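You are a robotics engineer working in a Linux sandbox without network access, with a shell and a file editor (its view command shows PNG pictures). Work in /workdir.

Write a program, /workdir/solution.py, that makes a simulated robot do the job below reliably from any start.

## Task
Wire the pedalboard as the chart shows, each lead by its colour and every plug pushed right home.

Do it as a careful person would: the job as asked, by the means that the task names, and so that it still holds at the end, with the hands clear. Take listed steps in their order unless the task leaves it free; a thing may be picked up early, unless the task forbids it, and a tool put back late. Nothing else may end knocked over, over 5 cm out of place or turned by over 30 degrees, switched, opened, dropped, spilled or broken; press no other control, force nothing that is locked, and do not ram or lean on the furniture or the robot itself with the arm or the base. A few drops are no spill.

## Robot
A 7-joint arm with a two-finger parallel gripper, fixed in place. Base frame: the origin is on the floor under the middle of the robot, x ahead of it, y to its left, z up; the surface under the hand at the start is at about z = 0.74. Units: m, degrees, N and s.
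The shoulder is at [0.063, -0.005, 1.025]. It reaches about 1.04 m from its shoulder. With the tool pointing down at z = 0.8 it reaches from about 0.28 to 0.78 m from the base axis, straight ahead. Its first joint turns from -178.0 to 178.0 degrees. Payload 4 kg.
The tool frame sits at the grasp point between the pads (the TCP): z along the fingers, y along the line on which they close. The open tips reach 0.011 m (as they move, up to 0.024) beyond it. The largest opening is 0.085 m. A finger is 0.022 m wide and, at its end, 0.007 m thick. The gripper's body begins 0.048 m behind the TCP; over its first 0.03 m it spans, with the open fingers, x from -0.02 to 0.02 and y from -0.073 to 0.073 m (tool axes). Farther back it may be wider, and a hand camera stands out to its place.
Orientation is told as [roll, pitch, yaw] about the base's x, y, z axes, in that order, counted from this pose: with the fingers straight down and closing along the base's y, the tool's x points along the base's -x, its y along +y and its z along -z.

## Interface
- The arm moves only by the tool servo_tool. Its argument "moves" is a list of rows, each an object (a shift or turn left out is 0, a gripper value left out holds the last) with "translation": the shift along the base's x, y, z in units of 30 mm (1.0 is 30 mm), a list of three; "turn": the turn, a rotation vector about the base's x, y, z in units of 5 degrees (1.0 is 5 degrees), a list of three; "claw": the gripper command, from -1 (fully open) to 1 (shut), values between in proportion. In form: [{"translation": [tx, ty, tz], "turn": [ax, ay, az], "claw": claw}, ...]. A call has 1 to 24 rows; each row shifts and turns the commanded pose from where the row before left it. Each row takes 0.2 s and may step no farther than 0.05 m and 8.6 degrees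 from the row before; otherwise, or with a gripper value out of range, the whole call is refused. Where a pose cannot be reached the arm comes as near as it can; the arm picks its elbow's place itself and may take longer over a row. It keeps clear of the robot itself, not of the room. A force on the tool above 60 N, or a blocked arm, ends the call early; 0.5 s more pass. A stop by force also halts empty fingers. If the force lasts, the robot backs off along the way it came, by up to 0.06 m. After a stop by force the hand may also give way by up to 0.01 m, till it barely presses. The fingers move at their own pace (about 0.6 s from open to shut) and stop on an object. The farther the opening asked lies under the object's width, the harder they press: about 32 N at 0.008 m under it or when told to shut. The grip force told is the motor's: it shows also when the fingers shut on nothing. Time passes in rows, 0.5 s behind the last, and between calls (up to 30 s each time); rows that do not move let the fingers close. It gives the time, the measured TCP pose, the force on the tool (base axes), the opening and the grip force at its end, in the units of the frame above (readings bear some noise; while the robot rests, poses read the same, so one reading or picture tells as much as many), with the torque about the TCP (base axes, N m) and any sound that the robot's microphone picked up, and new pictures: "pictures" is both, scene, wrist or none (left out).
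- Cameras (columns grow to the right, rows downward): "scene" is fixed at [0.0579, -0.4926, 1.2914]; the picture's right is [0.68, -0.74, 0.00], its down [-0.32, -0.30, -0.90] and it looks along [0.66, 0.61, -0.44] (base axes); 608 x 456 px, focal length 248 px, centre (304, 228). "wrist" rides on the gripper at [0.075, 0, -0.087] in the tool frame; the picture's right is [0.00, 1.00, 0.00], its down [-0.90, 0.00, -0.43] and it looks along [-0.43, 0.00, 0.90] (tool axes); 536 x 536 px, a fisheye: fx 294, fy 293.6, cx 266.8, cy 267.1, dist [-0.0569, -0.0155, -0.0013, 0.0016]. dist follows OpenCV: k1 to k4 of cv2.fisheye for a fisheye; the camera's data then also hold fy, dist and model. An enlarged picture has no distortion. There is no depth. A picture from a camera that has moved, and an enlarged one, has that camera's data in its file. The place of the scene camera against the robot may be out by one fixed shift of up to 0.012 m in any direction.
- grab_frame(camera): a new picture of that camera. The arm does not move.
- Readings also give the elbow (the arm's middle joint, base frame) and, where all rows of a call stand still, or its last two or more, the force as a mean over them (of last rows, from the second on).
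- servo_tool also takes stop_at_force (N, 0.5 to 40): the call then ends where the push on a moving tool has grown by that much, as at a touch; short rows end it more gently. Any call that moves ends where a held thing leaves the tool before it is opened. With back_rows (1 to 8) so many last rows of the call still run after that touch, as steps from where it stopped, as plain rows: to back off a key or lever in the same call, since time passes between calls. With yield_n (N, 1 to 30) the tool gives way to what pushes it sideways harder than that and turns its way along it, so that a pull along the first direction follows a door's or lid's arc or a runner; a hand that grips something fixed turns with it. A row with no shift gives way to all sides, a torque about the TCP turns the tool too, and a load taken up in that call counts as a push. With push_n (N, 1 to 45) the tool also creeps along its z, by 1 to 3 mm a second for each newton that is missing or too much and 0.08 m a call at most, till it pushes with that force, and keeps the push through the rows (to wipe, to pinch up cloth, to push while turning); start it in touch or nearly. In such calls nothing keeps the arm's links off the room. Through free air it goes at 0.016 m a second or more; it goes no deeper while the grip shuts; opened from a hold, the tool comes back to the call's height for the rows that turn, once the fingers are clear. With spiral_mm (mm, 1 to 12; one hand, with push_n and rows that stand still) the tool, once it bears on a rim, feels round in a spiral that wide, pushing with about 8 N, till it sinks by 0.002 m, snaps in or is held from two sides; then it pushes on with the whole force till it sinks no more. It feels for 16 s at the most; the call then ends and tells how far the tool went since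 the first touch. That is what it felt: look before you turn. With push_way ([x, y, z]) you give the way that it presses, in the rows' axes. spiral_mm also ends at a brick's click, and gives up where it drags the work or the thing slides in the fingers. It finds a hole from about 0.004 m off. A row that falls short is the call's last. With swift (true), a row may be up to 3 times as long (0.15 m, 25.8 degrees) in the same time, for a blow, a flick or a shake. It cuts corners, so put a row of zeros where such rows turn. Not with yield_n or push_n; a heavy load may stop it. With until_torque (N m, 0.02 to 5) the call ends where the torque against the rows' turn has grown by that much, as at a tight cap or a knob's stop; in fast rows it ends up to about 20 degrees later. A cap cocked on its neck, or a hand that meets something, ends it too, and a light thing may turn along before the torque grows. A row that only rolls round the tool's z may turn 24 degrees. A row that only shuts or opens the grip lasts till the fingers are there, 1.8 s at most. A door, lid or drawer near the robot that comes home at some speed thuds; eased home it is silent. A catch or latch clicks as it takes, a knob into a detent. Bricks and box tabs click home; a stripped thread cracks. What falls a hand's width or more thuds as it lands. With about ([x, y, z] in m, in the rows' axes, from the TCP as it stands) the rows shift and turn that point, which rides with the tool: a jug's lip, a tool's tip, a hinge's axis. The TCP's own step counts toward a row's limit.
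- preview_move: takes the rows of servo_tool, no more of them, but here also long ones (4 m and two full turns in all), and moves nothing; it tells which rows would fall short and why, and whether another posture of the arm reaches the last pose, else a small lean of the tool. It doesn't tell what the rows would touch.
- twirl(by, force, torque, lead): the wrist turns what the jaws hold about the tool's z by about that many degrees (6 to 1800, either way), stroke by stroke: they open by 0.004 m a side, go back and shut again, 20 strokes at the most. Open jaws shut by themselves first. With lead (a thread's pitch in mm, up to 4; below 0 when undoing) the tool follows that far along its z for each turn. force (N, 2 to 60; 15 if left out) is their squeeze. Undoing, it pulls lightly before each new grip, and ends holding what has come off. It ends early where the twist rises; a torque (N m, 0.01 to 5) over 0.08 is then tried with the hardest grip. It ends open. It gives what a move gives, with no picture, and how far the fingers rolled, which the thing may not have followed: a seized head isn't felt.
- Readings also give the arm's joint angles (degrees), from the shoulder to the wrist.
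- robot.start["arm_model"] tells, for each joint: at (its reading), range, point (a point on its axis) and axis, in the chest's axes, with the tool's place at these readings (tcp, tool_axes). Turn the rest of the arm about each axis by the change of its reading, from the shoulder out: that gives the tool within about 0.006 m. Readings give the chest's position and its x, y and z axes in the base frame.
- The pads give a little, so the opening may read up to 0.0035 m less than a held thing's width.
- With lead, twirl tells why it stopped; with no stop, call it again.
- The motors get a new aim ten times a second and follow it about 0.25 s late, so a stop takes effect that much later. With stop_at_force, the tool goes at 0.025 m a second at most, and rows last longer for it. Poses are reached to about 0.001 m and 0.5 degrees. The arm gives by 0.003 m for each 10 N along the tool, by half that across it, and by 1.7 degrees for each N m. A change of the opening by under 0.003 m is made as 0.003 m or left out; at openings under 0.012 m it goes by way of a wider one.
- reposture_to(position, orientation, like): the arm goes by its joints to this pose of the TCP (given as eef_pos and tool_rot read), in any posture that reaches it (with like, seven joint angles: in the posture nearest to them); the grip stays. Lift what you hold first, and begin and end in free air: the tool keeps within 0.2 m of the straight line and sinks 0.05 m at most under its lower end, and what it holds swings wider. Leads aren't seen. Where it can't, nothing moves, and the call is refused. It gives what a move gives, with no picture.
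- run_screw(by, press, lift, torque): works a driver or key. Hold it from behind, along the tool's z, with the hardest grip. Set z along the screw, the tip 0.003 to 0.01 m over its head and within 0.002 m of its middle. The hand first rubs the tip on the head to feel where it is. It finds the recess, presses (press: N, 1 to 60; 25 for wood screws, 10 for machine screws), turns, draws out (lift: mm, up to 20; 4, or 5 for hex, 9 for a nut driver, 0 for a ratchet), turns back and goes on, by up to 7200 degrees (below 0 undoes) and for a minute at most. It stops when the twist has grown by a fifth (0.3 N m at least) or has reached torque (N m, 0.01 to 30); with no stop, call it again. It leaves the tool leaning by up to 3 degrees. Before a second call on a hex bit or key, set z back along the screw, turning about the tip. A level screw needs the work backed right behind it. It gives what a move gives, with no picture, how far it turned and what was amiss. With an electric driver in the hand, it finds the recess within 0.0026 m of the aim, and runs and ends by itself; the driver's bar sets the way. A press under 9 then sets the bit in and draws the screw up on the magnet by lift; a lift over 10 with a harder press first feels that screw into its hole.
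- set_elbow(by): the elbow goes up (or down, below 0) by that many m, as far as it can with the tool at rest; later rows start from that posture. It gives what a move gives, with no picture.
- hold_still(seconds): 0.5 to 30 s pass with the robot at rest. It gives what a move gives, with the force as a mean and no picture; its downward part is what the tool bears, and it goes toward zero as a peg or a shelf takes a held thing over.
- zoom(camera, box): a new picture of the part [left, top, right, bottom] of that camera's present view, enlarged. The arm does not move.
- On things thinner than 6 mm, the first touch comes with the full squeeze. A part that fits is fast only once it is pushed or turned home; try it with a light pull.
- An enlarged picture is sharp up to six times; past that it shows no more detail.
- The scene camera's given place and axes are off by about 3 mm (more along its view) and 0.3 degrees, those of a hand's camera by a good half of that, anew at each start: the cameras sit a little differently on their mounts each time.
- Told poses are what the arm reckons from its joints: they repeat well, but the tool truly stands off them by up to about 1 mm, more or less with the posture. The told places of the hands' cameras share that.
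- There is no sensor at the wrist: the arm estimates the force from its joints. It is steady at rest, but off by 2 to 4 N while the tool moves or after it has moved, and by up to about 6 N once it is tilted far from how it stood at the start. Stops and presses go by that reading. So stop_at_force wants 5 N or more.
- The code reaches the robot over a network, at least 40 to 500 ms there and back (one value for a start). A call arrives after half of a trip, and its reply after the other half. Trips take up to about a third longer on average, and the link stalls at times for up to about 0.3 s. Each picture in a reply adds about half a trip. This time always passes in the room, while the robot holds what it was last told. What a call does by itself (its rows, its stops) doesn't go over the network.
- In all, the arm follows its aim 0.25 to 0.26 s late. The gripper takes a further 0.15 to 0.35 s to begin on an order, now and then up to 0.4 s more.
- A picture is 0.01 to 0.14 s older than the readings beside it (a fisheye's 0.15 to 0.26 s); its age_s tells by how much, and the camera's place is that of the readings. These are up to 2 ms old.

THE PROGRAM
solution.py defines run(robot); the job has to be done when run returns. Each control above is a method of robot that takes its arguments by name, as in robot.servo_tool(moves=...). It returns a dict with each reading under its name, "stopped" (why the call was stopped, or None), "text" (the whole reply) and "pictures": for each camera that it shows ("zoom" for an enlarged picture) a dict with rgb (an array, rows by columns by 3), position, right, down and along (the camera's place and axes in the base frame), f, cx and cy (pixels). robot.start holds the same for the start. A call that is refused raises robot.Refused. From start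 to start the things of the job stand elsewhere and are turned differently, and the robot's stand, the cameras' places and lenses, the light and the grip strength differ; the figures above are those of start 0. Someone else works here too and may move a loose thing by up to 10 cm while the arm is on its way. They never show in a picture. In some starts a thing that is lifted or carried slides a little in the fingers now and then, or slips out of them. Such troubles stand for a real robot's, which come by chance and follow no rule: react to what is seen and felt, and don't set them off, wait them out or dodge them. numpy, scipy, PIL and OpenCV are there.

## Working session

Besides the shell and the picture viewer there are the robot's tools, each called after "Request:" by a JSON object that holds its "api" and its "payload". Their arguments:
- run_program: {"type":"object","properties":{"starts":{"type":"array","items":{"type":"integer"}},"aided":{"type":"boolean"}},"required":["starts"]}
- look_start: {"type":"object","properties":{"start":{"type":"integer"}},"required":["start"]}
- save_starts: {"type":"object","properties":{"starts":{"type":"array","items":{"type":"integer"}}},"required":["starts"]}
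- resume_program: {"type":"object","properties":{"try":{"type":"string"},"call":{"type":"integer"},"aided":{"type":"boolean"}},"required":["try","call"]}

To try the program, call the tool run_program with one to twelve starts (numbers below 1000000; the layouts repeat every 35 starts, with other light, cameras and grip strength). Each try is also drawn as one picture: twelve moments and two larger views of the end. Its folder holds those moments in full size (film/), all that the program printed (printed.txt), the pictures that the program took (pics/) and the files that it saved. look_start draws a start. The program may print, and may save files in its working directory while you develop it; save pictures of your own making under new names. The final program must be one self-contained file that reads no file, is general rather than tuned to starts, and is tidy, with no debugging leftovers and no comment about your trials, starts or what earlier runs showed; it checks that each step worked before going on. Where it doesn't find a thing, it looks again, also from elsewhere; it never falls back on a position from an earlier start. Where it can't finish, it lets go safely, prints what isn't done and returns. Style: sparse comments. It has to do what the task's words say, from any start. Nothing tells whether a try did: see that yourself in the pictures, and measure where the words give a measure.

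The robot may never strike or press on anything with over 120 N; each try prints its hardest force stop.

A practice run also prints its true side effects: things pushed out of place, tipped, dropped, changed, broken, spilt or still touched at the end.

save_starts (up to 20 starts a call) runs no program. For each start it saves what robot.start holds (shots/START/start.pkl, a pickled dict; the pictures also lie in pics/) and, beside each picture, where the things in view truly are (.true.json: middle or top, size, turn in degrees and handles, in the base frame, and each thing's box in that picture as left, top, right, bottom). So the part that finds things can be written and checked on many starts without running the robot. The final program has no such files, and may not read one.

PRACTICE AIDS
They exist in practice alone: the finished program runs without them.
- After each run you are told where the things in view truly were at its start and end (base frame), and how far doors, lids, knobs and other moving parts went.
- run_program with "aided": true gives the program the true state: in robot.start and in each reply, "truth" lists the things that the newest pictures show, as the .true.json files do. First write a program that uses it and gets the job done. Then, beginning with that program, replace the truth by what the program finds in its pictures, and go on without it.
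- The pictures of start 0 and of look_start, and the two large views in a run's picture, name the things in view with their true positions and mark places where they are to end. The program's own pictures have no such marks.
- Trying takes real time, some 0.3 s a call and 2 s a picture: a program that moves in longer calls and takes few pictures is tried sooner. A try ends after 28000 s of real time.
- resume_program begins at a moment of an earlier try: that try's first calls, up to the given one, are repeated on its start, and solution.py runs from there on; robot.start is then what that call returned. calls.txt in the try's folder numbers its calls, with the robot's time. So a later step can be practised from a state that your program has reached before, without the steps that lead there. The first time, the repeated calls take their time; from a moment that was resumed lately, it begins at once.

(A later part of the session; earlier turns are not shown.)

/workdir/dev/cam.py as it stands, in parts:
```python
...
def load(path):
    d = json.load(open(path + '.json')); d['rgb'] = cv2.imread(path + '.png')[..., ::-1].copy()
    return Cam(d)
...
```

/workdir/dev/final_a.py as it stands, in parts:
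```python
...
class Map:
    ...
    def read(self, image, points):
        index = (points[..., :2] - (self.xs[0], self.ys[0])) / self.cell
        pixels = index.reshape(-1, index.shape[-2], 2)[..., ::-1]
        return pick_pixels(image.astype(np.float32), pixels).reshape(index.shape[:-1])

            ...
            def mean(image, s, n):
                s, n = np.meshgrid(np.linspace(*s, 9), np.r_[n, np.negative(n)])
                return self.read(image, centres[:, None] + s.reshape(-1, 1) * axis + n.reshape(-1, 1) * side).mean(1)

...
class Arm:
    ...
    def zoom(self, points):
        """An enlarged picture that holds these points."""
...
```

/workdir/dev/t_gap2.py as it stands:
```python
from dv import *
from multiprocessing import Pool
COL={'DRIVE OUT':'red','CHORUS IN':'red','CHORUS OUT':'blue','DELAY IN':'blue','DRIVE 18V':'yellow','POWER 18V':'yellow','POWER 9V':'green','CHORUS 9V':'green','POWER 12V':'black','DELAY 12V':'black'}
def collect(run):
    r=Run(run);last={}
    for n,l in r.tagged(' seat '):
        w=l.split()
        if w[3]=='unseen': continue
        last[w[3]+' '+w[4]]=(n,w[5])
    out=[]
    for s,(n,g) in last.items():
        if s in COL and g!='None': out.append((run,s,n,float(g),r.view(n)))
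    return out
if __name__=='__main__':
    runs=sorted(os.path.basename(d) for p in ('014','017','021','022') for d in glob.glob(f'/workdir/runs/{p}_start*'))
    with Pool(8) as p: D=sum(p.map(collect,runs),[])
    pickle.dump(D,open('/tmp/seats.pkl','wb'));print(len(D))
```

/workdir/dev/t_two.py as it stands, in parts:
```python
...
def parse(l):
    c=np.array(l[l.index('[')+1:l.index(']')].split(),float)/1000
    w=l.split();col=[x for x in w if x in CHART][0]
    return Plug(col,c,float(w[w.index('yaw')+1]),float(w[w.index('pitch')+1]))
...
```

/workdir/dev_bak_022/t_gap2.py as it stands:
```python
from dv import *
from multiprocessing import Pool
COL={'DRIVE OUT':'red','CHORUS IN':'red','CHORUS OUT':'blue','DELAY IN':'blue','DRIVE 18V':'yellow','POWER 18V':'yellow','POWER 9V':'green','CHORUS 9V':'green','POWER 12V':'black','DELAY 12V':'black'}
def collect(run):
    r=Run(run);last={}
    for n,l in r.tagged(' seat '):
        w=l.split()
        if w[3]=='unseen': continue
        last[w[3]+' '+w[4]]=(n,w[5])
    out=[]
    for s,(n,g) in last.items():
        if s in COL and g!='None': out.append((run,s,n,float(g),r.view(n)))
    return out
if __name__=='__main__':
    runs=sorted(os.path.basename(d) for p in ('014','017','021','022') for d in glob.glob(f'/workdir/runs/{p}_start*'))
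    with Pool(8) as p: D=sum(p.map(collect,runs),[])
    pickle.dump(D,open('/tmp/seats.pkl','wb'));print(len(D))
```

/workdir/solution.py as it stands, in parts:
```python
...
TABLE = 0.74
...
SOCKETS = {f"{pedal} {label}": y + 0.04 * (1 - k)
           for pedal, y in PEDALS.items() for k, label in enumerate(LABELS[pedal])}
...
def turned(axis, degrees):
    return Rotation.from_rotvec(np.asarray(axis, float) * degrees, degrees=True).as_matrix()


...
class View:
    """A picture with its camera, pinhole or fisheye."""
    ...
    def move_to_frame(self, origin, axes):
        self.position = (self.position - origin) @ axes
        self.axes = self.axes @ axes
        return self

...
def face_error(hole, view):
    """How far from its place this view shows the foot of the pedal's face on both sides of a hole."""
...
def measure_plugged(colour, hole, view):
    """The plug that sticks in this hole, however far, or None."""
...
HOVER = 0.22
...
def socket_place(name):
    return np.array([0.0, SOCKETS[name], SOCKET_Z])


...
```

```bash
cd /workdir && sed -n 1186,1346p solution.py; cd runs/028_start3509 && python3 - <<'E'
import glob,cv2,numpy as np
fs=sorted(glob.glob('pics/*_zoom.png'))[-11:]
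print(fs)
ims=[cv2.imread(f) for f in fs]
print([i.shape for i in ims])
pick=[ims[2],ims[3],ims[5],ims[10]]
out=np.hstack([cv2.resize(i,(480,int(480*i.shape[0]/i.shape[1])),interpolation=cv2.INTER_AREA)[:480] for i in pick])
big=np.hstack([cv2.resize(i[int(.72*i.shape[0]):,int(.35*i.shape[1]):int(.65*i.shape[1])],(480,448),interpolation=cv2.INTER_CUBIC) for i in pick])
cv2.imwrite('/workdir/pics/s3509.png',np.vstack([out,big]))
E
```

```text
        if not held:
            raise Setback(f"the {colour} plug in {socket} can't be taken")
        side = -np.sign(SOCKETS[socket])
        self.seen_at[colour] = SOCKETS[socket] + 0.22 * side
        hoist(self.arm, held, side)
        self.seat(held, socket)

    def step(self, colour):
        """Seat one more plug of this lead, or clear the way for that."""
        arm = self.arm
        empty = [name for name in self.chart[colour] if name not in self.filled]
        seated = next((name for name in self.chart[colour] if name in self.filled), None)
        troubles = len(self.tows) + self.setbacks
        plugs, table = self.find(colour, len(empty))
        if not plugs:
            self.mistaken = []
            if any(self.inspect(name) for name in empty):
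                return None
        if seated and (not plugs or troubles >= 3):
            return self.lay_anew(seated)
        if not plugs:
            raise Setback(f"no {colour} plug was found")
        if not seated and self.give_way(colour, table):
            return None
        middle = np.mean([plug.centre[1] for plug in plugs])
        near, far = (pick(empty, key=lambda name: abs(SOCKETS[name] - middle)) for pick in (min, max))
        spans = max(np.linalg.norm(plug.centre - socket_place(far)) for plug in plugs) < LENGTHS[colour] - 0.06
        socket = far if spans else near
        plugs.sort(key=lambda plug: abs(plug.centre[1] - SOCKETS[socket]), reverse=troubles % 5 >= 3)
        anchor = socket_place(seated) if seated else None
        self.seen_at[colour] = plugs[0].centre[1]
        plug, table = self.examine(plugs[0])
        held = not self.blocked and self.pick(plug, table, socket)
        if not held:
            return self.tow(plug, anchor)
        carry(arm, held, standoff(arm, held, socket), anchor if seated else plugs[-1].centre)
        self.seen_at[colour] = SOCKETS[socket]
        self.seat(held, socket)
        self.seen_at[colour] = np.clip(plugs[-1].centre[1], SOCKETS[socket] - 0.22, SOCKETS[socket] + 0.22)
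        self.forget_troubles()

    def give_way(self, colour, table):
        """Let a loose lead that lies on this one go first, once for each pair, so that it isn't dragged along."""
        for upper in table.lying_over(colour):
            if not self.wired(upper) and {upper, colour} not in self.swapped:
                self.swapped.append({upper, colour})
                self.order.remove(upper)
                self.order.insert(self.order.index(colour), upper)
                return True
        return False

    def seat(self, held, socket):
        self.doubtful.add(socket)
        plug_in(self.arm, held, socket)
        self.doubtful.discard(socket)
        self.filled.add(socket)
        rise(self.arm, 2 * KINDS[held.colour].radius + PLAY)

    def take(self, plug, socket):
        """Close the fingers on a plug that sticks in this socket; None if they can't get at it."""
        arm, radius = self.arm, plug.kind.radius
        pose = next(grasps(arm, self.filled - {socket}, plug.at(HOLD_AT), 0, radius, 12, SOCKET_Z - 0.009), None)
        if not (pose and come_down(arm, pose, radius)):
            rise(arm, 2 * radius + PLAY)
            return None
        held = Held.of(plug, arm.pose)
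        arm.grip(0)
        return held

    def unplug(self, plug, socket):
        held = self.take(plug, socket)
        if held:
            self.filled.discard(socket)
            self.arm.move(standoff(self.arm, held, socket), step=0.005)
        return held

    def push_back(self, plug, socket):
        if self.take(plug, socket):
            self.arm.feel(self.arm.command.shifted((plug.gap + 0.01) * X), 22, 0.001)
            rise(self.arm, 2 * plug.kind.radius + PLAY)

    def view_socket(self, socket):
        """The plug that sticks in this socket, if any, and whether the plug or the bare hole was seen."""
        arm, hole = self.arm, socket_place(socket)
        for x, y in ((-0.08, -0.03), (-0.11, 0.05), (-0.11, -0.05)):
            look_down(arm, x, hole[1] + y, HOVER + 0.03)
            view = arm.zoom(box(hole - 0.035 * X, 0.045, 0.02, 0))
            plug = measure_plugged(self.colours[socket], hole, view)
            if plug or any(np.linalg.norm(found - hole) < 0.005 for found in find_holes(view)):
                return plug, True
        return None, False

    def inspect(self, socket):
        """See whether this socket's plug is right home; if it isn't, push it back, or else plug it in anew."""
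        plug, seen = self.view_socket(socket)
        if plug and socket in self.filled and 0.0005 < plug.gap < 0.003:
            self.push_back(plug, socket)
            plug, seen = self.view_socket(socket)
        home = plug and socket in self.filled and plug.gap < 0.0009
        if seen and not home:
            self.filled.discard(socket)
            held = plug and self.unplug(plug, socket)
            if held:
                self.seat(held, socket)
        return socket in self.filled

    def let_go(self):
        """Lay down what the fingers hold, away from the board, and bring the hand up."""
        arm = self.arm
        if arm.reply["grasp_force"] > 10 and arm.width > 0.001:
            arm.move(arm.command.shifted(min(0, -0.1 - arm.command.position[0]) * X), step=0.01)
            lay_down(arm)
        else:
            rise(arm, 0.024)

    def attempt(self, action, *arguments):
        try:
            action(*arguments)
        except (Setback, self.arm.robot.Refused) as setback:
            print(f"Trying again: {setback}")
            self.setbacks += 1
            self.blocked |= self.setbacks % 3 == 0
            try:
                self.let_go()
            except (Setback, self.arm.robot.Refused):
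                self.arm.grip(0.024)

    def check(self, sockets):
        """Inspect these sockets, and all filled ones if a plug was heard to pop out."""
        sockets = {*sockets, *(self.filled if "pop" in self.arm.heard else ())}
        self.arm.heard, self.doubtful = "", set()
        for socket in sorted(sockets, key=SOCKETS.get):
            self.attempt(self.inspect, socket)

    def wire(self):
        for _ in range(4):
            tries, last = dict.fromkeys(ORDER, 12), None
            while colour := next((name for name in self.order if tries[name] and not self.wired(name)), None):
                if colour != last:
                    self.forget_troubles()
                last = colour
                tries[colour] -= 1
                self.attempt(self.step, colour)
                self.check(self.doubtful)
            self.check(self.colours)
            if self.filled.issuperset(self.colours) and not self.arm.heard:
                break
        self.attempt(look_down, self.arm, -0.15, 0)
        return [f"{colour} in {socket}" for socket, colour in self.colours.items() if socket not in self.filled]


def run(robot):
    arm = Arm(robot)
    try:
        find_board(arm)
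        chart = read_chart(arm)
    except (Setback, robot.Refused) as setback:
        print(f"No lead is wired: {setback}")
        return
    missing = Job(arm, chart).wire()
    print("Not done: " + ", ".join(missing) if missing else "All ten plugs are home.")
['pics/215_zoom.png', 'pics/217_zoom.png', 'pics/219_zoom.png', 'pics/228_zoom.png', 'pics/230_zoom.png', 'pics/232_zoom.png', 'pics/234_zoom.png', 'pics/236_zoom.png', 'pics/238_zoom.png', 'pics/240_zoom.png', 'pics/242_zoom.png']
[(536, 536, 3), (536, 536, 3), (536, 536, 3), (536, 536, 3), (536, 536, 3), (536, 536, 3), (536, 536, 3), (536, 536, 3), (536, 536, 3), (536, 536, 3), (536, 536, 3)]
```

View /workdir/pics/s3509.png

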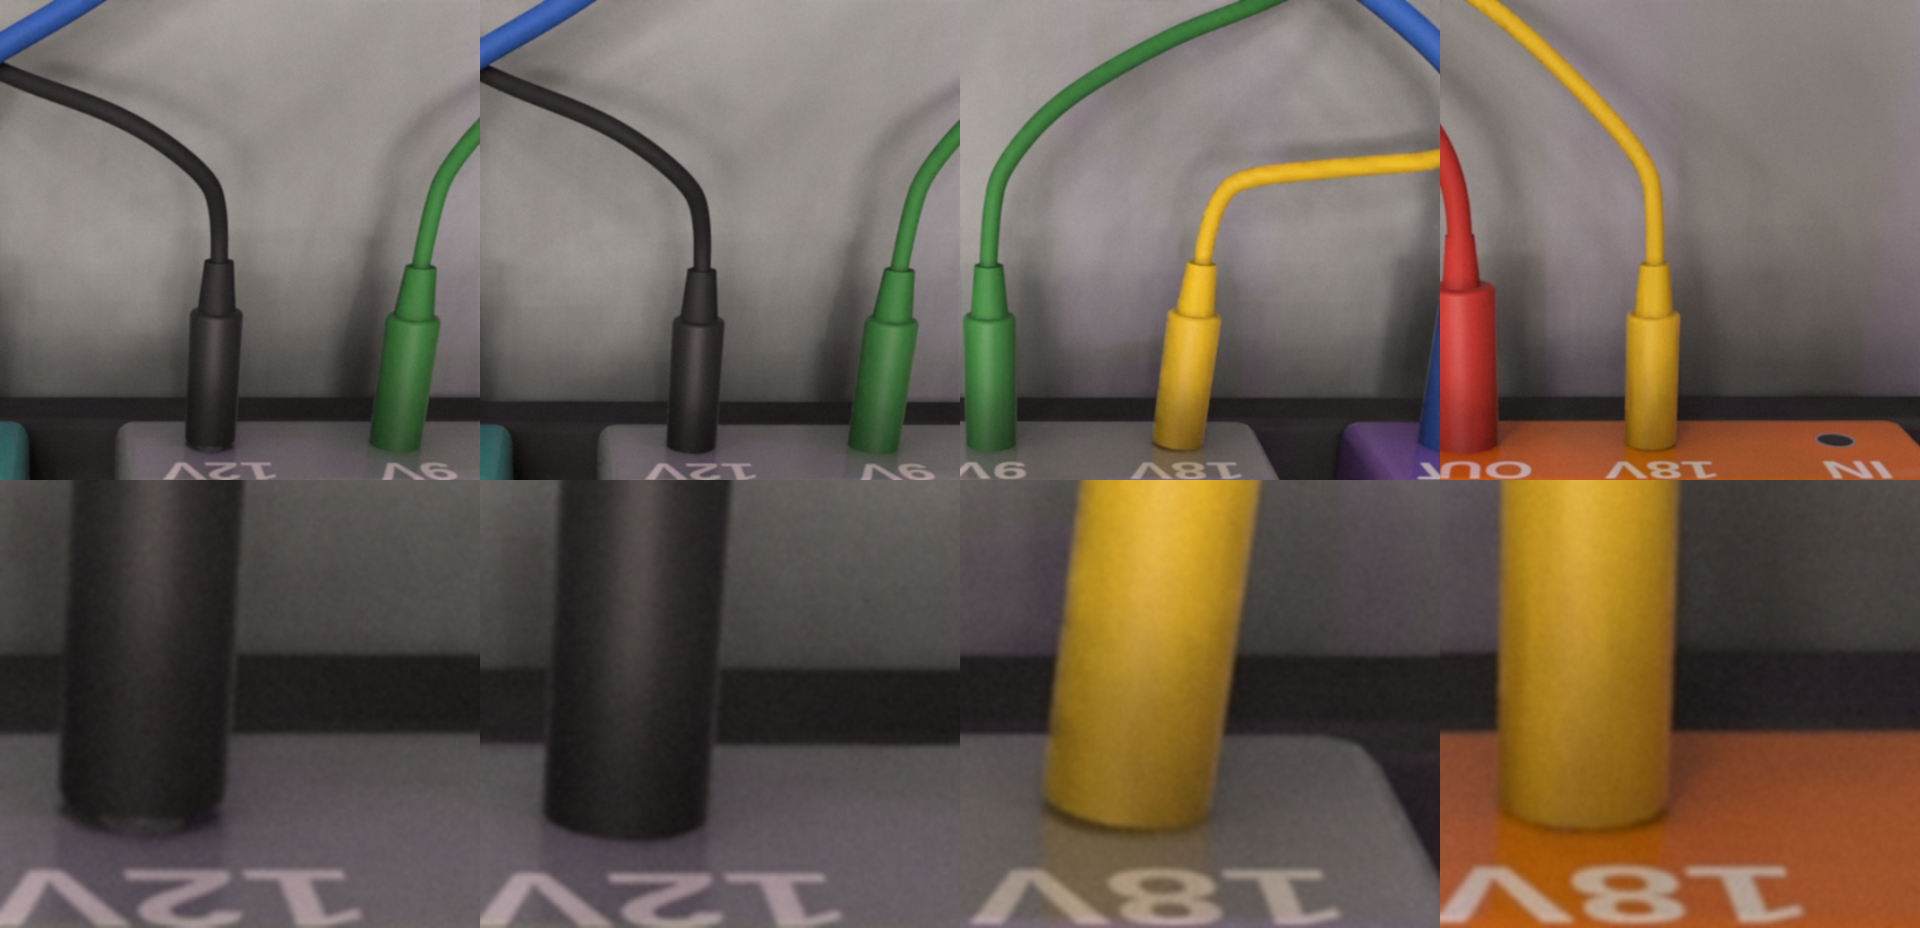

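```bash
cd /workdir && grep -n "def measure_plugged" -A 48 solution.py; ls dev
```

```text
609:def measure_plugged(colour, hole, view):
610-    """The plug that sticks in this hole, however far, or None."""
611-    kind, image, outline = KINDS[colour], colour_image(view, colour), partial(plug_outline, nose=False)
612-    plug = Plug(colour, hole - kind.half * X, 0.0)
613-    shifts = lattice(np.arange(-kind.pin, 0.002, 0.0005), span(0.002, 0.0005), 0)
614-    plug.centre += shifts[contrast(view, image, *outline(plug, view.position), shifts).argmax()]
615-    plug = fit_plug(plug, [(view, image, outline)], (0.001, 0.001, 1e-6, 2, 0.001), (0.002, 0.001, 0.0007))
616-    body = view.sample(plug.centre + lattice(span(0.01, 0.001), span(0.002, 0.001), 0)[None], balanced(view))
617-    coloured = hue_share(body, *HUES[colour]) if colour in HUES else body.max(2) < 100
618-    if plug.score > 0.5 and coloured.mean() > 0.5 and abs(plug.tip[1] - hole[1]) < 0.004:
619-        return replace(plug, centre=plug.centre - face_error(hole, view))
620-    return None
621-
622-
623-UPPER_ARM, FOREARM, HAND = 0.421, 0.3145, 0.31
624-REACH = 0.705
625-LEANS = sorted(((roll, pitch) for roll in range(-24, 25, 3) for pitch in range(-30, 31, 3)),
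626-               key=lambda lean: np.hypot(2 * lean[0], lean[1]))
627-
628-
629-class Setback(Exception):
630-    """A step did not work; the job goes on from a fresh look."""
631-
632-
633-class Arm:
634-    """The arm and its hand camera, in the board's frame."""
635-
636-    def __init__(self, robot):
637-        self.robot, self.reply = robot, robot.start
638-        self.origin, self.frame = np.zeros(3), np.eye(3)
639-        self.lens = View(robot.start["pictures"]["wrist"]).move_to_frame(self.pose.position, self.pose.axes)
640-        self.camera_shift = np.zeros(3)
641-        self.heard = ""
642-        self.reckon()
643-
644-    def move_frame(self, shift, yaw):
645-        self.origin, self.frame = self.origin + self.frame @ shift, self.frame @ turned(Z, yaw)
646-        self.reckon()
647-
648-    def reckon(self, command=None):
649-        """Keep track of the commanded pose, which readings show only to about a millimetre."""
650-        self.rests = self.rests + 1 if command else 1
651-        self.command = command.towards(self.pose, 1 / self.rests) if command else self.pose
652-
653-    @property
654-    def shoulder(self):
655-        place = np.add(self.reply["chest position"], self.robot.start["arm_model"]["point"][1])
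656-        return (place - self.origin) @ self.frame
657-
base.py
board.py
build.py
cam.py
dv.py
ends.py
final_a.py
guess.pkl
layouts.pkl
lg.py
lg.sh
lib0.py
p1_geometry.py
p2_board.py
p3_plugs.py
p4_arm.py
p5_steps.py
p6_job.py
p9_dev.py
seats.py
sub.py
t_cal.py
t_chart.py
t_down.py
t_gap.py
t_gap2.py
t_gap3.py
t_gap4.py
t_held.py
t_over.py
t_plug.py
t_reach.py
t_read.py
t_sock.py
t_track.py
t_two.py
undefined.py
x_chart.py
x_par.py
x_pull.py
x_res.py
x_rise.py
x_spiral.py
```

```bash
cd /workdir/dev && cat t_gap4.py; ls ../runs/028_start3509/film; cat ../runs/028_start3509/pics/232_zoom.json
```

```text
from dv import *
from t_gap2 import COL
for d in sorted(glob.glob('/workdir/runs/0[012][0-9]_start*')):
    run=os.path.basename(d)
    if not os.path.exists(d+'/log.txt') or not os.path.exists(d+'/frame.pkl'): continue
    L=[l for l in open(d+'/log.txt') if ' seat ' in l and 'unseen' not in l]
    L=[l for l in L if len(l.split())>5 and (l.split()[5]=='None' or (l.split()[5].replace('.','').isdigit() and float(l.split()[5])>2.5))]
    if not L: continue
    try: r=Run(run)
    except Exception as e: continue
    for l in L:
        w=l.split();s=w[3]+' '+w[4]
        try: v=r.view(int(w[0]))
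        except Exception as e: print(run,'err');continue
        p=measure_plugged(COL[s],socket_place(s),v)
        print(run,l.strip(),'->',p and (round(p.gap*1000,1),round(p.score,2)))
D=pickle.load(open('/tmp/seats.pkl','rb'));bad=0
for run,s,n,g,v in D[::3]:
    for c in KINDS:
        if c!=COL[s] and measure_plugged(c,socket_place(s),v): print('wrong colour',run,s,c)
00_0s.png
01_26s.png
02_69s.png
03_90s.png
04_124s.png
05_162s.png
06_210s.png
07_258s.png
08_311s.png
09_389s.png
10_491s.png
11_592s.png
{"position": [0.4108, 0.3963, 0.9901], "right": [-0.7076, 0.7066, -0.0006], "down": [0.6363, 0.6374, 0.4344], "along": [0.3074, 0.307, -0.9007], "f": 1175.6, "cx": 88.7, "cy": 600.5, "age_s": 0.18}
```

View /workdir/runs/028_start3509/film.png

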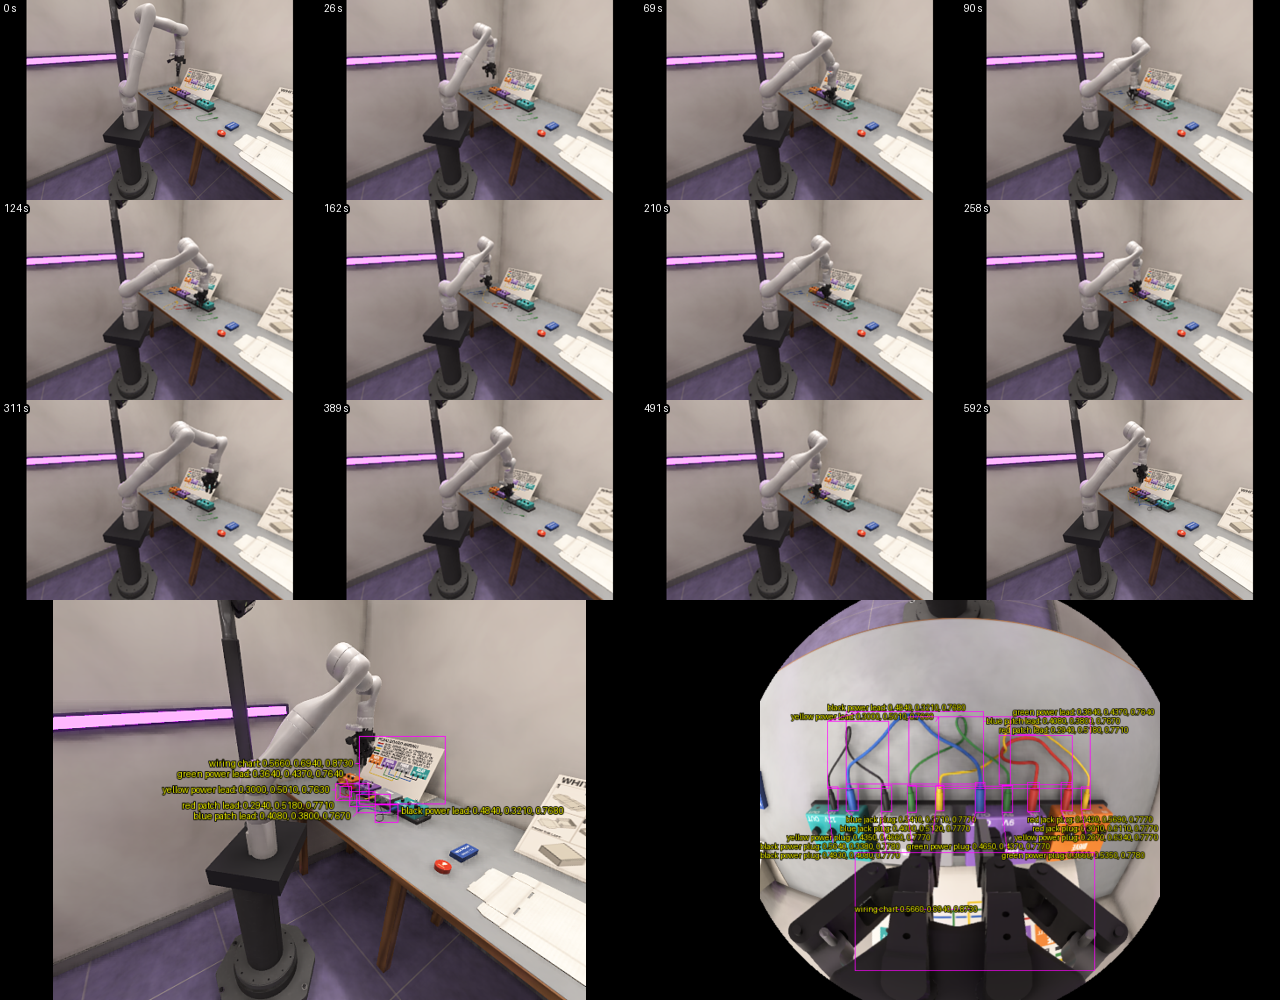

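```bash
cd /workdir/dev && cat dv.py | head -60; grep -n "class View" -A 40 ../solution.py; grep -n "^SOCKETS" -A 6 ../solution.py; grep -n "def face_error" -A 16 ../solution.py; sed -n 765,815p ../solution.py
```

```text
"""offline helpers"""
import pickle,glob,os,sys,json
exec(''.join(open(f).read() for f in sorted(glob.glob('/workdir/dev/p[1-8]_*.py'))))
from cam import save,tile
np.set_printoptions(precision=2,suppress=True,linewidth=200)
log=logplug=lambda *a:None
def calls(run):
    out=[];f=open(f'/workdir/runs/{run}/log.pkl','rb')
    while True:
        try: c=pickle.load(f)
        except EOFError: break
        out.append(c if not isinstance(c[2],str) else (c[0],c[1],{}))
    return out
_P={}
def picfile(run,n):
    if run not in _P:
        ns=[k for k,c in enumerate(calls(run)) if any(x!='scene' for x in c[2].get('pictures',{}))]
        _P[run]=dict(zip(ns,sorted(f for f in glob.glob(f'/workdir/runs/{run}/pics/*.png') if 'scene' not in f)))
    return [_P[run][max(k for k in _P[run] if k<=n)]]
def sheet(run,ns,cols=4,size=None):
    ims=[]
    for n in ns:
        r,n=(run,n) if isinstance(n,int) else n
        f=[x for x in picfile(r,n) if 'scene' not in x][0]
        im=np.ascontiguousarray(cv2.imread(f)[...,::-1])
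        if size: im=cv2.resize(im,(size,size),interpolation=cv2.INTER_AREA)
        cv2.putText(im,str(n),(3,20),0,0.7,(255,0,255),2);ims.append(im)
    save('/workdir/pics/a.png',tile(ims,cols))
class Run:
    def __init__(s,run):
        s.run=run;s.C=calls(run);s.origin,s.frame=pickle.load(open(f'/workdir/runs/{run}/frame.pkl','rb'))
        s.lines=open(f'/workdir/runs/{run}/log.txt').read().split('\n')
        l=[l for l in s.lines if 'calibrate' in l][-1]
        s.shift=np.array(l[l.index('[')+1:l.index(']')].split(),float)/1000
    def tagged(s,tag): return [(int(l.split()[0]),l) for l in s.lines if tag in l]
    def reading(s,n):
        while 'eef_pos' not in s.C[n][2]: n-=1
        return s.C[n][2]
    def pose(s,n):
        r=s.reading(n)
        y,ro,p=Rotation.from_matrix(s.frame.T@Rotation.from_euler('xyz',r['tool_rot'],degrees=True).as_matrix()).as_euler('ZXY',degrees=True)
        return Pose((r['eef_pos']-s.origin)@s.frame,y,ro,-p)
    def view(s,n):
        while not s.C[n][2].get('pictures'): n-=1
        k,p=list(s.C[n][2]['pictures'].items())[-1];p=dict(p)
        p['rgb']=cv2.imread([x for x in picfile(s.run,n) if 'scene' not in x][0])[...,::-1]
        v=View(p).move_to_frame(s.origin,s.frame);v.position=v.position+s.pose(n).axes@s.shift
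        return v
    def truth(s,n,colour=None):
        out=[];yaw0=bearing(s.frame[:,0])
        for t in s.C[n][2].get('truth',[]):
            if 'plug' in t['name'] and (colour is None or colour in t['name']):
                p=Plug(t['name'].split()[0],(np.array(t['centre'])-s.origin)@s.frame,wrapped(t.get('yaw',0)+90-yaw0),90-t.get('tilt',90))
                p.centre=p.at(-0.010 if 'jack' in t['name'] else 0);out.append(p)
        return out
134:class View:
135-    """A picture with its camera, pinhole or fisheye."""
136-
137-    def __init__(self, picture):
138-        self.rgb = np.ascontiguousarray(picture["rgb"])
139-        self.position = np.array(picture["position"], float)
140-        u, _, vt = np.linalg.svd(np.array([picture[k] for k in ("right", "down", "along")], float))
141-        self.axes = u @ vt
142-        self.focal = np.array([picture["f"], picture.get("fy", picture["f"])])
143-        self.middle = np.array([picture["cx"], picture["cy"]])
144-        self.dist = picture["dist"] if picture.get("model") == "fisheye" else None
145-
146-    def move_to_frame(self, origin, axes):
147-        self.position = (self.position - origin) @ axes
148-        self.axes = self.axes @ axes
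149-        return self
150-
151-    def stretch(self, angle):
152-        return np.polyval([*self.dist[::-1], 1], np.minimum(angle, 1.3) ** 2)
153-
154-    def project(self, points):
155-        q = (np.asarray(points, float) - self.position) @ self.axes.T
156-        if self.dist is None:
157-            scale = 1 / np.maximum(q[..., 2], 1e-4)
158-        else:
159-            off = np.hypot(q[..., 0], q[..., 1]) + 1e-12
160-            angle = np.arctan2(off, q[..., 2])
161-            scale = angle * self.stretch(angle) / off
162-        return q[..., :2] * scale[..., None] * self.focal + self.middle
163-
164-    def rays(self, pixels):
165-        q = (np.asarray(pixels, float) - self.middle) / self.focal
166-        if self.dist is not None:
167-            angle = off = np.linalg.norm(q, axis=-1, keepdims=True) + 1e-12
168-            for _ in range(8):
169-                angle = off / self.stretch(angle)
170-            q = q * np.tan(np.minimum(angle, 1.5)) / off
171-        return unit(np.concatenate([q, np.ones_like(q[..., :1])], -1)) @ self.axes
172-
173-    def on_level(self, pixels, z):
174-        rays = self.rays(pixels)
21:SOCKETS = {f"{pedal} {label}": y + 0.04 * (1 - k)
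22-           for pedal, y in PEDALS.items() for k, label in enumerate(LABELS[pedal])}
23-PEDAL_HUES = {"DRIVE": (22, 12), "CHORUS": (272, 16), "DELAY": (178, 16)}
24-HUES = {"red": (0, 9, 0.3), "yellow": (48, 10, 0.25), "green": (122, 22, 0.14), "blue": (217, 11, 0.3)}
25-
26-X, Y, Z = np.eye(3)
27-TIPS = 0.024
600:def face_error(hole, view):
601-    """How far from its place this view shows the foot of the pedal's face on both sides of a hole."""
602-    light = cv2.GaussianBlur(view.rgb.max(2).astype(np.float32), (0, 0), 0.8)
603-    foot = lattice(0, hole[1] + np.add.outer((-0.012, 0.012), span(0.002, 0.0005)).ravel(), BOARD_Z)
604-    normals = np.tile(-X, (len(foot), 1))
605-    (x,), share = fit_outline([(view, light, lambda x: (foot + x * X, normals))], [0], [0.003], (0.003, 0.001))
606-    return x * X * (share > 0.4)
607-
608-
609-def measure_plugged(colour, hole, view):
610-    """The plug that sticks in this hole, however far, or None."""
611-    kind, image, outline = KINDS[colour], colour_image(view, colour), partial(plug_outline, nose=False)
612-    plug = Plug(colour, hole - kind.half * X, 0.0)
613-    shifts = lattice(np.arange(-kind.pin, 0.002, 0.0005), span(0.002, 0.0005), 0)
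614-    plug.centre += shifts[contrast(view, image, *outline(plug, view.position), shifts).argmax()]
615-    plug = fit_plug(plug, [(view, image, outline)], (0.001, 0.001, 1e-6, 2, 0.001), (0.002, 0.001, 0.0007))
616-    body = view.sample(plug.centre + lattice(span(0.01, 0.001), span(0.002, 0.001), 0)[None], balanced(view))
        raise Setback("the wrist could not be turned over")

    def view(self, picture):
        view = View(picture).move_to_frame(self.origin, self.frame)
        view.position = view.position + self.pose.axes @ self.camera_shift
        return view

    def look(self):
        return self.view(self.robot.grab_frame(camera="wrist")["pictures"]["wrist"])

    def zoom(self, points):
        """An enlarged picture that holds these points."""
        pixels = self.lens.project(self.pose.local(points) - self.camera_shift)
        size = np.array(self.lens.rgb.shape[1::-1])
        half = np.clip(np.ptp(pixels, axis=0).max() / 2, size.min() / 12, size.min() / 4)
        middle = np.clip((pixels.min(0) + pixels.max(0)) / 2, half, size - half)
        box = [int(edge) for edge in np.r_[middle - half, middle + half]]
        return self.view(self.robot.zoom(camera="wrist", box=box)["pictures"]["zoom"])


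CAMERA = np.array([0.075, 0.0, -0.087])
SURVEY = 0.317
HOVER = 0.22
CARRY = 0.07
ARCH = 0.19
HOLD_AT = -0.003
CORD_RADIUS = 0.0025
TAUT = 15
# The hand's half widths in x and y at several z of the tool frame.
SECTIONS = np.array([(0.04, 0.065, -0.09), (0.02, 0.06, -0.048), (0.013, 0.038, -0.026),
                     (PAD_HALF, 0.022, -0.01), (PAD_HALF, 0.02, TIPS)])
HAND_POINTS = np.concatenate([box(CAMERA, 0.02, 0.03, 0.015),
                              *(lattice((-x, x), span(y, y / 2), z) for x, y, z in SECTIONS)])
OBSTACLES = np.array([((-0.008, 0.12), (-0.295, 0.295), (0, TABLE + 0.025)),
                      ((-0.002, 0.12), (-0.274, 0.274), (0, TABLE + 0.066)),
                      ((0.015, 0.12), (-0.265, 0.265), (0, TABLE + 0.085)),
                      ((0.12, 1), (-0.31, 0.31), (0, 2)),
                      ((-1, 1), (0.47, 1), (0, 2))])


def socket_place(name):
    return np.array([0.0, SOCKETS[name], SOCKET_Z])


def look_down(arm, x, y, distance=SURVEY, yaw=0, opening=None):
    """Bring the camera this far from a place on the table, as nearly over it as the arm reaches."""
    at = np.array([x, y, TABLE])
    arm.move(arm.leaning(at, arm.easy_yaw(at, yaw), CAMERA + distance * Z), opening=opening)


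def calibrate(arm):
```

```bash
cd /workdir/dev && cat > t_gap5.py <<'E'
import sys,glob,json,cv2,numpy as np
sys.path.insert(0,'/workdir')
from solution import *
from t_gap2 import COL
d='/workdir/runs/028_start3509'
def pic(n):
    p=json.load(open(f'{d}/pics/{n}_zoom.json'));p['rgb']=cv2.imread(f'{d}/pics/{n}_zoom.png')[...,::-1];return p
names=sorted(COL,key=SOCKETS.get)
ns=[215,217,228,230,232,234,236,238,240,242]
frame=turned(Z,45)
# origin: camera stands over (-0.08, y-0.03) at HOVER+0.03
os_=[np.array(pic(n)['position'])-frame@np.array([-0.08,SOCKETS[s]-0.03,TABLE+HOVER+0.03]) for n,s in zip(ns,names)]
print(np.round(np.array(os_)*1000,1))
o=np.median(os_,0)
for n,s in [*zip(ns,names),(219,'POWER 12V')]:
    v=View(pic(n)).move_to_frame(o,frame)
    p=measure_plugged(COL[s],socket_place(s),v)
    print(n,s,p and (round(p.gap*1000,2),round(p.yaw,1),round(p.score,2)),np.round(face_error(socket_place(s),v)*1000,2))
E
python3 t_gap5.py 2>&1 | tail -25; rm -rf /workdir/__pycache__
```

```text
[[423.5 494.3   1.1]
 [423.7 494.7   0.6]
 [426.6 497.1  -0.2]
 [425.5 495.5   0.1]
 [424.9 495.3   0.1]
 [424.7 494.7   0.7]
 [424.6 494.7   0. ]
 [424.4 495.1   0.7]
 [424.9 495.    1.2]
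 [424.5 494.4   0.9]]
215 DELAY 12V (np.float64(-0.48), np.float64(-0.7), np.float64(0.85)) [0.67 0.   0.  ]
217 DELAY IN (np.float64(-0.57), np.float64(0.2), np.float64(0.96)) [0.48 0.   0.  ]
228 POWER 12V (np.float64(-0.66), np.float64(0.4), np.float64(0.81)) [0.54 0.   0.  ]
230 POWER 9V (np.float64(-0.58), np.float64(-0.1), np.float64(0.96)) [0.47 0.   0.  ]
232 POWER 18V (np.float64(0.11), np.float64(-4.1), np.float64(1.0)) [0.44 0.   0.  ]
234 CHORUS OUT (np.float64(-0.46), np.float64(-0.0), np.float64(1.0)) [0.38 0.   0.  ]
236 CHORUS 9V (np.float64(-0.37), np.float64(0.3), np.float64(1.0)) [0.57 0.   0.  ]
238 CHORUS IN (np.float64(-0.44), np.float64(-0.7), np.float64(0.88)) [0.46 0.   0.  ]
240 DRIVE OUT (np.float64(-0.33), np.float64(0.2), np.float64(0.92)) [0.89 0.   0.  ]
242 DRIVE 18V (np.float64(0.01), np.float64(1.8), np.float64(1.0)) [0.6 0.  0. ]
219 POWER 12V (np.float64(0.51), np.float64(0.8), np.float64(0.77)) [0.64 0.   0.  ]
```

```bash
cd /workdir && cmp solution.py dev/final_a.py && cat > solution.py <<'E'
def run(robot):
    for k in range(3):
        robot.zoom(camera="wrist", box=[196, 219, 286, 309])
        robot.zoom(camera="wrist", box=[392, 223, 482, 313])
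        if k < 2:
            print(robot.hold_still(seconds=30)["text"])
E
```

```text
(no output)
```

Request:
{"api": "resume_program", "payload": {"try": "028_start3509", "call": 208}}

```text
start 3509: the program ran to its end; ended at 658 s after 8 calls; force stops 0; side effects: none; picture: runs/029_start3509/film.png
truly, at the start (base frame, m): red patch lead middle [0.373, 0.329, 0.745]; red jack plug middle [0.45, 0.393, 0.747], turned -69.0 degrees; red jack plug middle [0.474, 0.335, 0.747], turned -68.0 degrees; blue patch lead middle [0.053, 0.607, 0.743]; blue jack plug middle [0.138, 0.684, 0.747], turned -64.0 degrees; blue jack plug middle [0.166, 0.626, 0.747], turned -64.0 degrees; yellow power lead middle [0.294, 0.337, 0.743]; yellow power plug middle [0.342, 0.443, 0.745], turned -38.0 degrees; yellow power plug middle [0.354, 0.415, 0.747], turned -8.0 degrees; green power lead middle [0.575, 0.201, 0.743]; green power plug middle [0.64, 0.274, 0.745], turned -61.0 degrees; green power plug middle [0.672, 0.218, 0.745], turned -61.0 degrees; black power lead middle [0.186, 0.499, 0.743]; black power plug middle [0.25, 0.567, 0.745], turned -64.0 degrees; black power plug middle [0.278, 0.509, 0.745], turned -64.0 degrees
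truly, at the end (base frame, m): red patch lead middle [0.294, 0.518, 0.771]; red jack plug middle [0.343, 0.569, 0.777], turned -45.0 degrees; red jack plug middle [0.301, 0.611, 0.777], turned 136.0 degrees; blue patch lead middle [0.408, 0.38, 0.767]; blue jack plug middle [0.541, 0.371, 0.777], turned -45.0 degrees; blue jack plug middle [0.4, 0.512, 0.777], turned -45.0 degrees; yellow power lead middle [0.3, 0.501, 0.763]; yellow power plug middle [0.267, 0.634, 0.777], turned -43.0 degrees; yellow power plug middle [0.435, 0.466, 0.777], turned -49.0 degrees; green power lead middle [0.364, 0.437, 0.764]; green power plug middle [0.465, 0.437, 0.777], turned -45.0 degrees; green power plug middle [0.366, 0.535, 0.778], turned -45.0 degrees; black power lead middle [0.484, 0.321, 0.768]; black power plug middle [0.564, 0.338, 0.778], turned -46.0 degrees; black power plug middle [0.493, 0.408, 0.777], turned -45.0 degrees; wiring chart middle [0.566, 0.694, 0.873], turned -42.0 degrees
time: 624.0
eef_pos: [0.3718, 0.4425, 0.97]
tool_rot: [-0.1, -0.1, 45.0]
force: [1.4, 0.6, -0.1]
mean force: [1.53, 0.64, -0.06]
ft_torque: [-0.17, 0.15, -0.14]
grip_width: 0.0204
grasp_force: 0.1
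joint angles: [29.6, 44.4, -52.3, 70.9, -145.7, -80.2, -34.0]
elbow: [0.3169, 0.137, 1.3291]
chest position: [0.0, -0.0001, 1.0248]
chest axes: [[1.0, 0.0, 0.0], [0.0, 1.0, 0.0], [0.0, 0.0, 1.0]]
time: 656.3
eef_pos: [0.3718, 0.4425, 0.97]
tool_rot: [-0.1, -0.1, 45.0]
force: [1.4, 0.6, -0.1]
mean force: [1.34, 0.64, -0.08]
ft_torque: [-0.18, 0.16, -0.14]
grip_width: 0.0204
grasp_force: 0.0
joint angles: [29.6, 44.4, -52.3, 70.9, -145.7, -80.2, -34.0]
elbow: [0.3169, 0.137, 1.3291]
chest position: [0.0, -0.0001, 1.0248]
chest axes: [[1.0, 0.0, 0.0], [0.0, 1.0, 0.0], [0.0, 0.0, 1.0]]
```

```bash
cd /workdir && cp dev/final_a.py solution.py && md5sum solution.py && cmp solution.py runs/028_start3509/solution.py && echo same-as-tried && python3 - <<'E'
import glob,cv2,numpy as np
fs=sorted(glob.glob('/workdir/runs/029_start3509/pics/*_zoom.png'))[-6:]
print([f.split('/')[-1] for f in fs])
ims=[cv2.imread(f) for f in fs]
cv2.imwrite('/workdir/pics/hold.png',np.vstack([np.hstack(ims[0::2]),np.hstack(ims[1::2])]))
for k in (0,1):
    for im in ims[k::2]:
        h=cv2.cvtColor(cv2.GaussianBlur(im,(0,0),1.5),cv2.COLOR_BGR2HSV)
        m=(h[...,0]>19)&(h[...,0]<30)&(h[...,1]>130)&(h[...,2]>110)
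        y,x=np.nonzero(m);print(k,m.sum(),round(x.mean(),1),round(y.mean(),1))
E
```

```text
ed0abb6c42b46da1d7151eb73c0f26a7  solution.py
same-as-tried
['245_zoom.png', '246_zoom.png', '249_zoom.png', '250_zoom.png', '252_zoom.png', '253_zoom.png']
0 16795 310.8 211.9
0 16762 310.7 212.7
0 16772 310.7 212.7
1 8172 212.1 181.6
1 8239 211.9 182.6
1 8251 212.0 182.8
```

View /workdir/pics/hold.png

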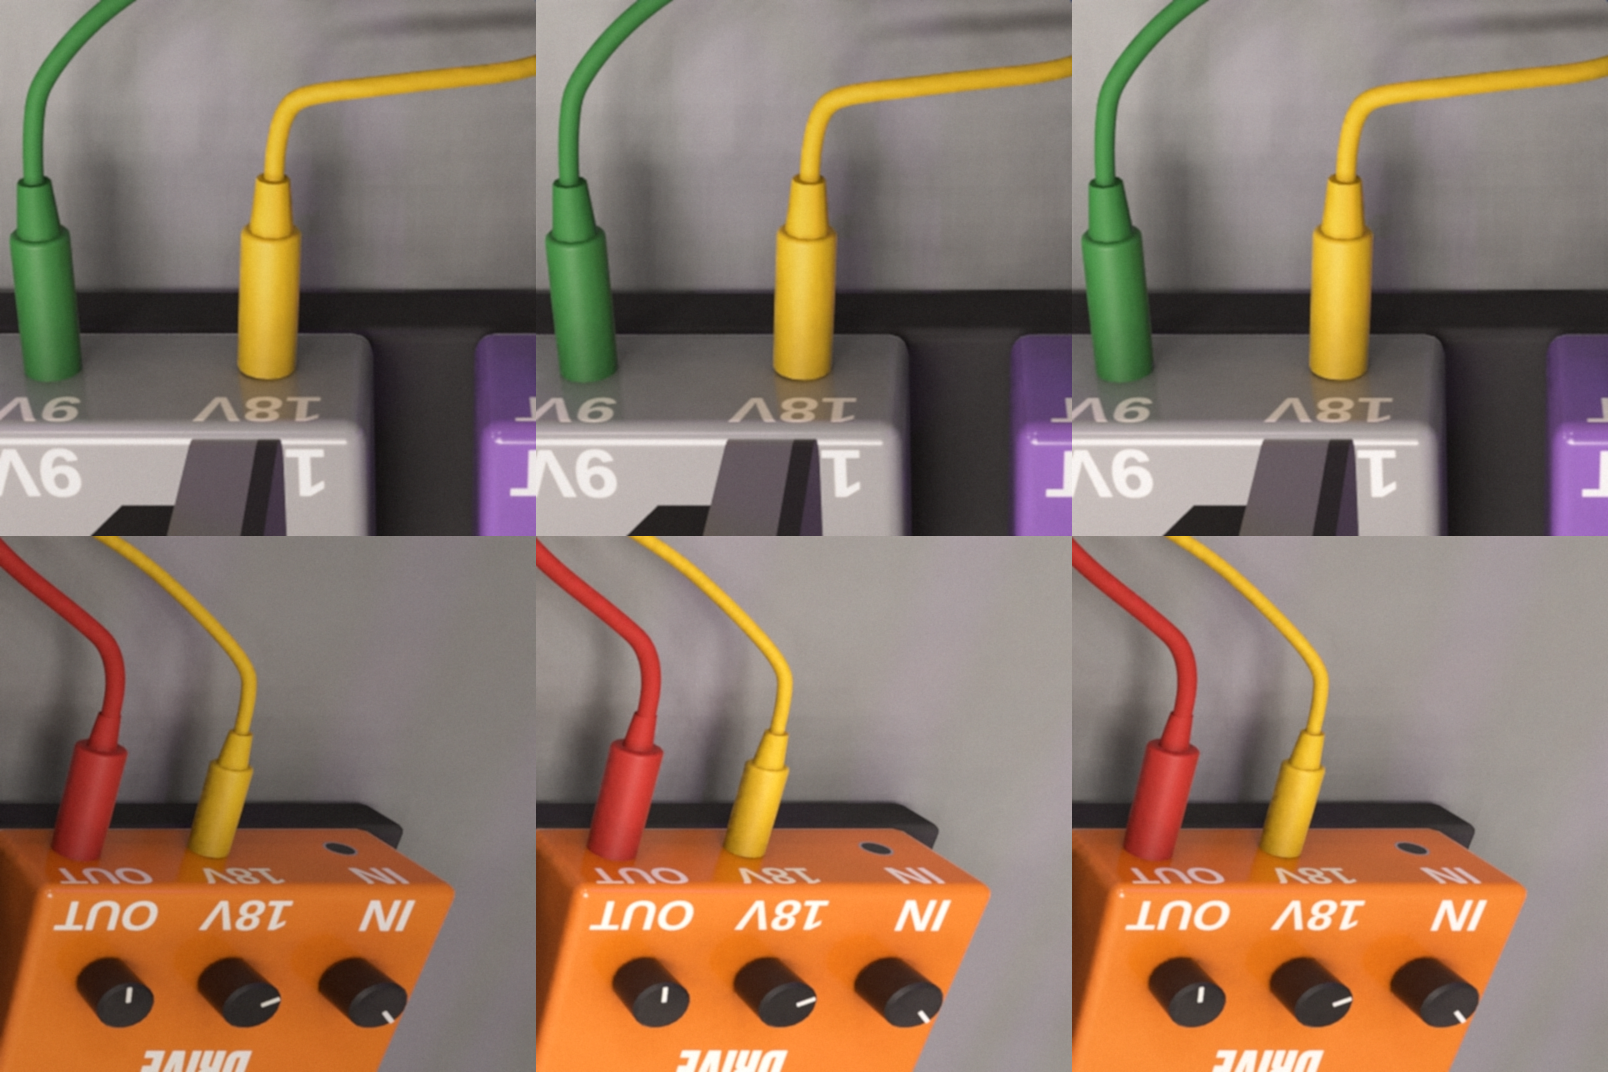

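```bash
cd /workdir && md5sum solution.py && python3 -c "import ast;ast.parse(open('solution.py').read());print('parses')" && grep -nE "open\(|pickle|truth|imread|imwrite" solution.py; for d in runs/027_start* runs/028_start*; do cmp -s $d/solution.py solution.py && s=same || s=DIFF; echo "$(basename $d) $s $(awk '{printf substr($NF,1,1)}' $d/calls.txt | tail -c 32) | $(tr '\n' '|' < $d/printed.txt)"; done
```

```text
ed0abb6c42b46da1d7151eb73c0f26a7  solution.py
parses
027_start120 same zssssszssssszszszszszszszszszszs | All ten plugs are home.|
027_start121 same zssssszssssszszszszszszszszszszs | Trying again: stopped in row 7: the force on the tool changed by as much as was asked; the commanded pose now lies on the row's line, as far along as the tool got|Trying again: stopped in row 7: the held thing left the tool; the commanded pose is now the measured one|All ten plugs are home.|
027_start122 same zssssszssssszszszszszszszszszszs | All ten plugs are home.|
027_start123 same zssssszssssszszszszszszszszszszs | All ten plugs are home.|
027_start125 same zssssszssssszszszszszszszszszszs | All ten plugs are home.|
027_start126 same zssssszssssszszszszszszszszszszs | All ten plugs are home.|
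027_start127 same zssssszssssszszszszszszszszszszs | Trying again: the black plug does not sit well in the fingers|All ten plugs are home.|
027_start128 same zssssszssssszszszszszszszszszszs | All ten plugs are home.|
027_start130 same zssssszssssszszszszszszszszszszs | All ten plugs are home.|
027_start132 same sssszszszssssssszszszszszszszszs | Trying again: the fingers did not close on the green plug alone|All ten plugs are home.|
028_start3501 same zssssszssssszszszszszszszszszszs | Trying again: the yellow plug is not where it was seen|All ten plugs are home.|
028_start3502 same zssssszssssszszszszszszszszszszs | All ten plugs are home.|
028_start3504 same zssssszssssszszszszszszszszszszs | All ten plugs are home.|
028_start3505 same sssszssssssszszszszszszszszszszs | All ten plugs are home.|
028_start3507 same zssssszssssszszszszszszszszszszs | Trying again: the fingers did not close on the blue plug alone|All ten plugs are home.|
028_start3509 same sssszszszssssssszszszszszszszszs | All ten plugs are home.|
028_start3512 same zssssszssssszszszszszszszszszszs | All ten plugs are home.|
028_start3513 same zssssszssssszszszszszszszszszszs | All ten plugs are home.|
028_start3516 same zssssszssssszszszszszszszszszszs | All ten plugs are home.|
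028_start3519 same zssssszssssszszszszszszszszszszs | All ten plugs are home.|
028_start3527 same zssssszssssszszszszszszszszszszs | Trying again: the fingers did not close on the green plug alone|Trying again: the fingers did not close on the green plug alone|All ten plugs are home.|
028_start3532 same sssszssssssszszszszszszszszszszs | All ten plugs are home.|
```

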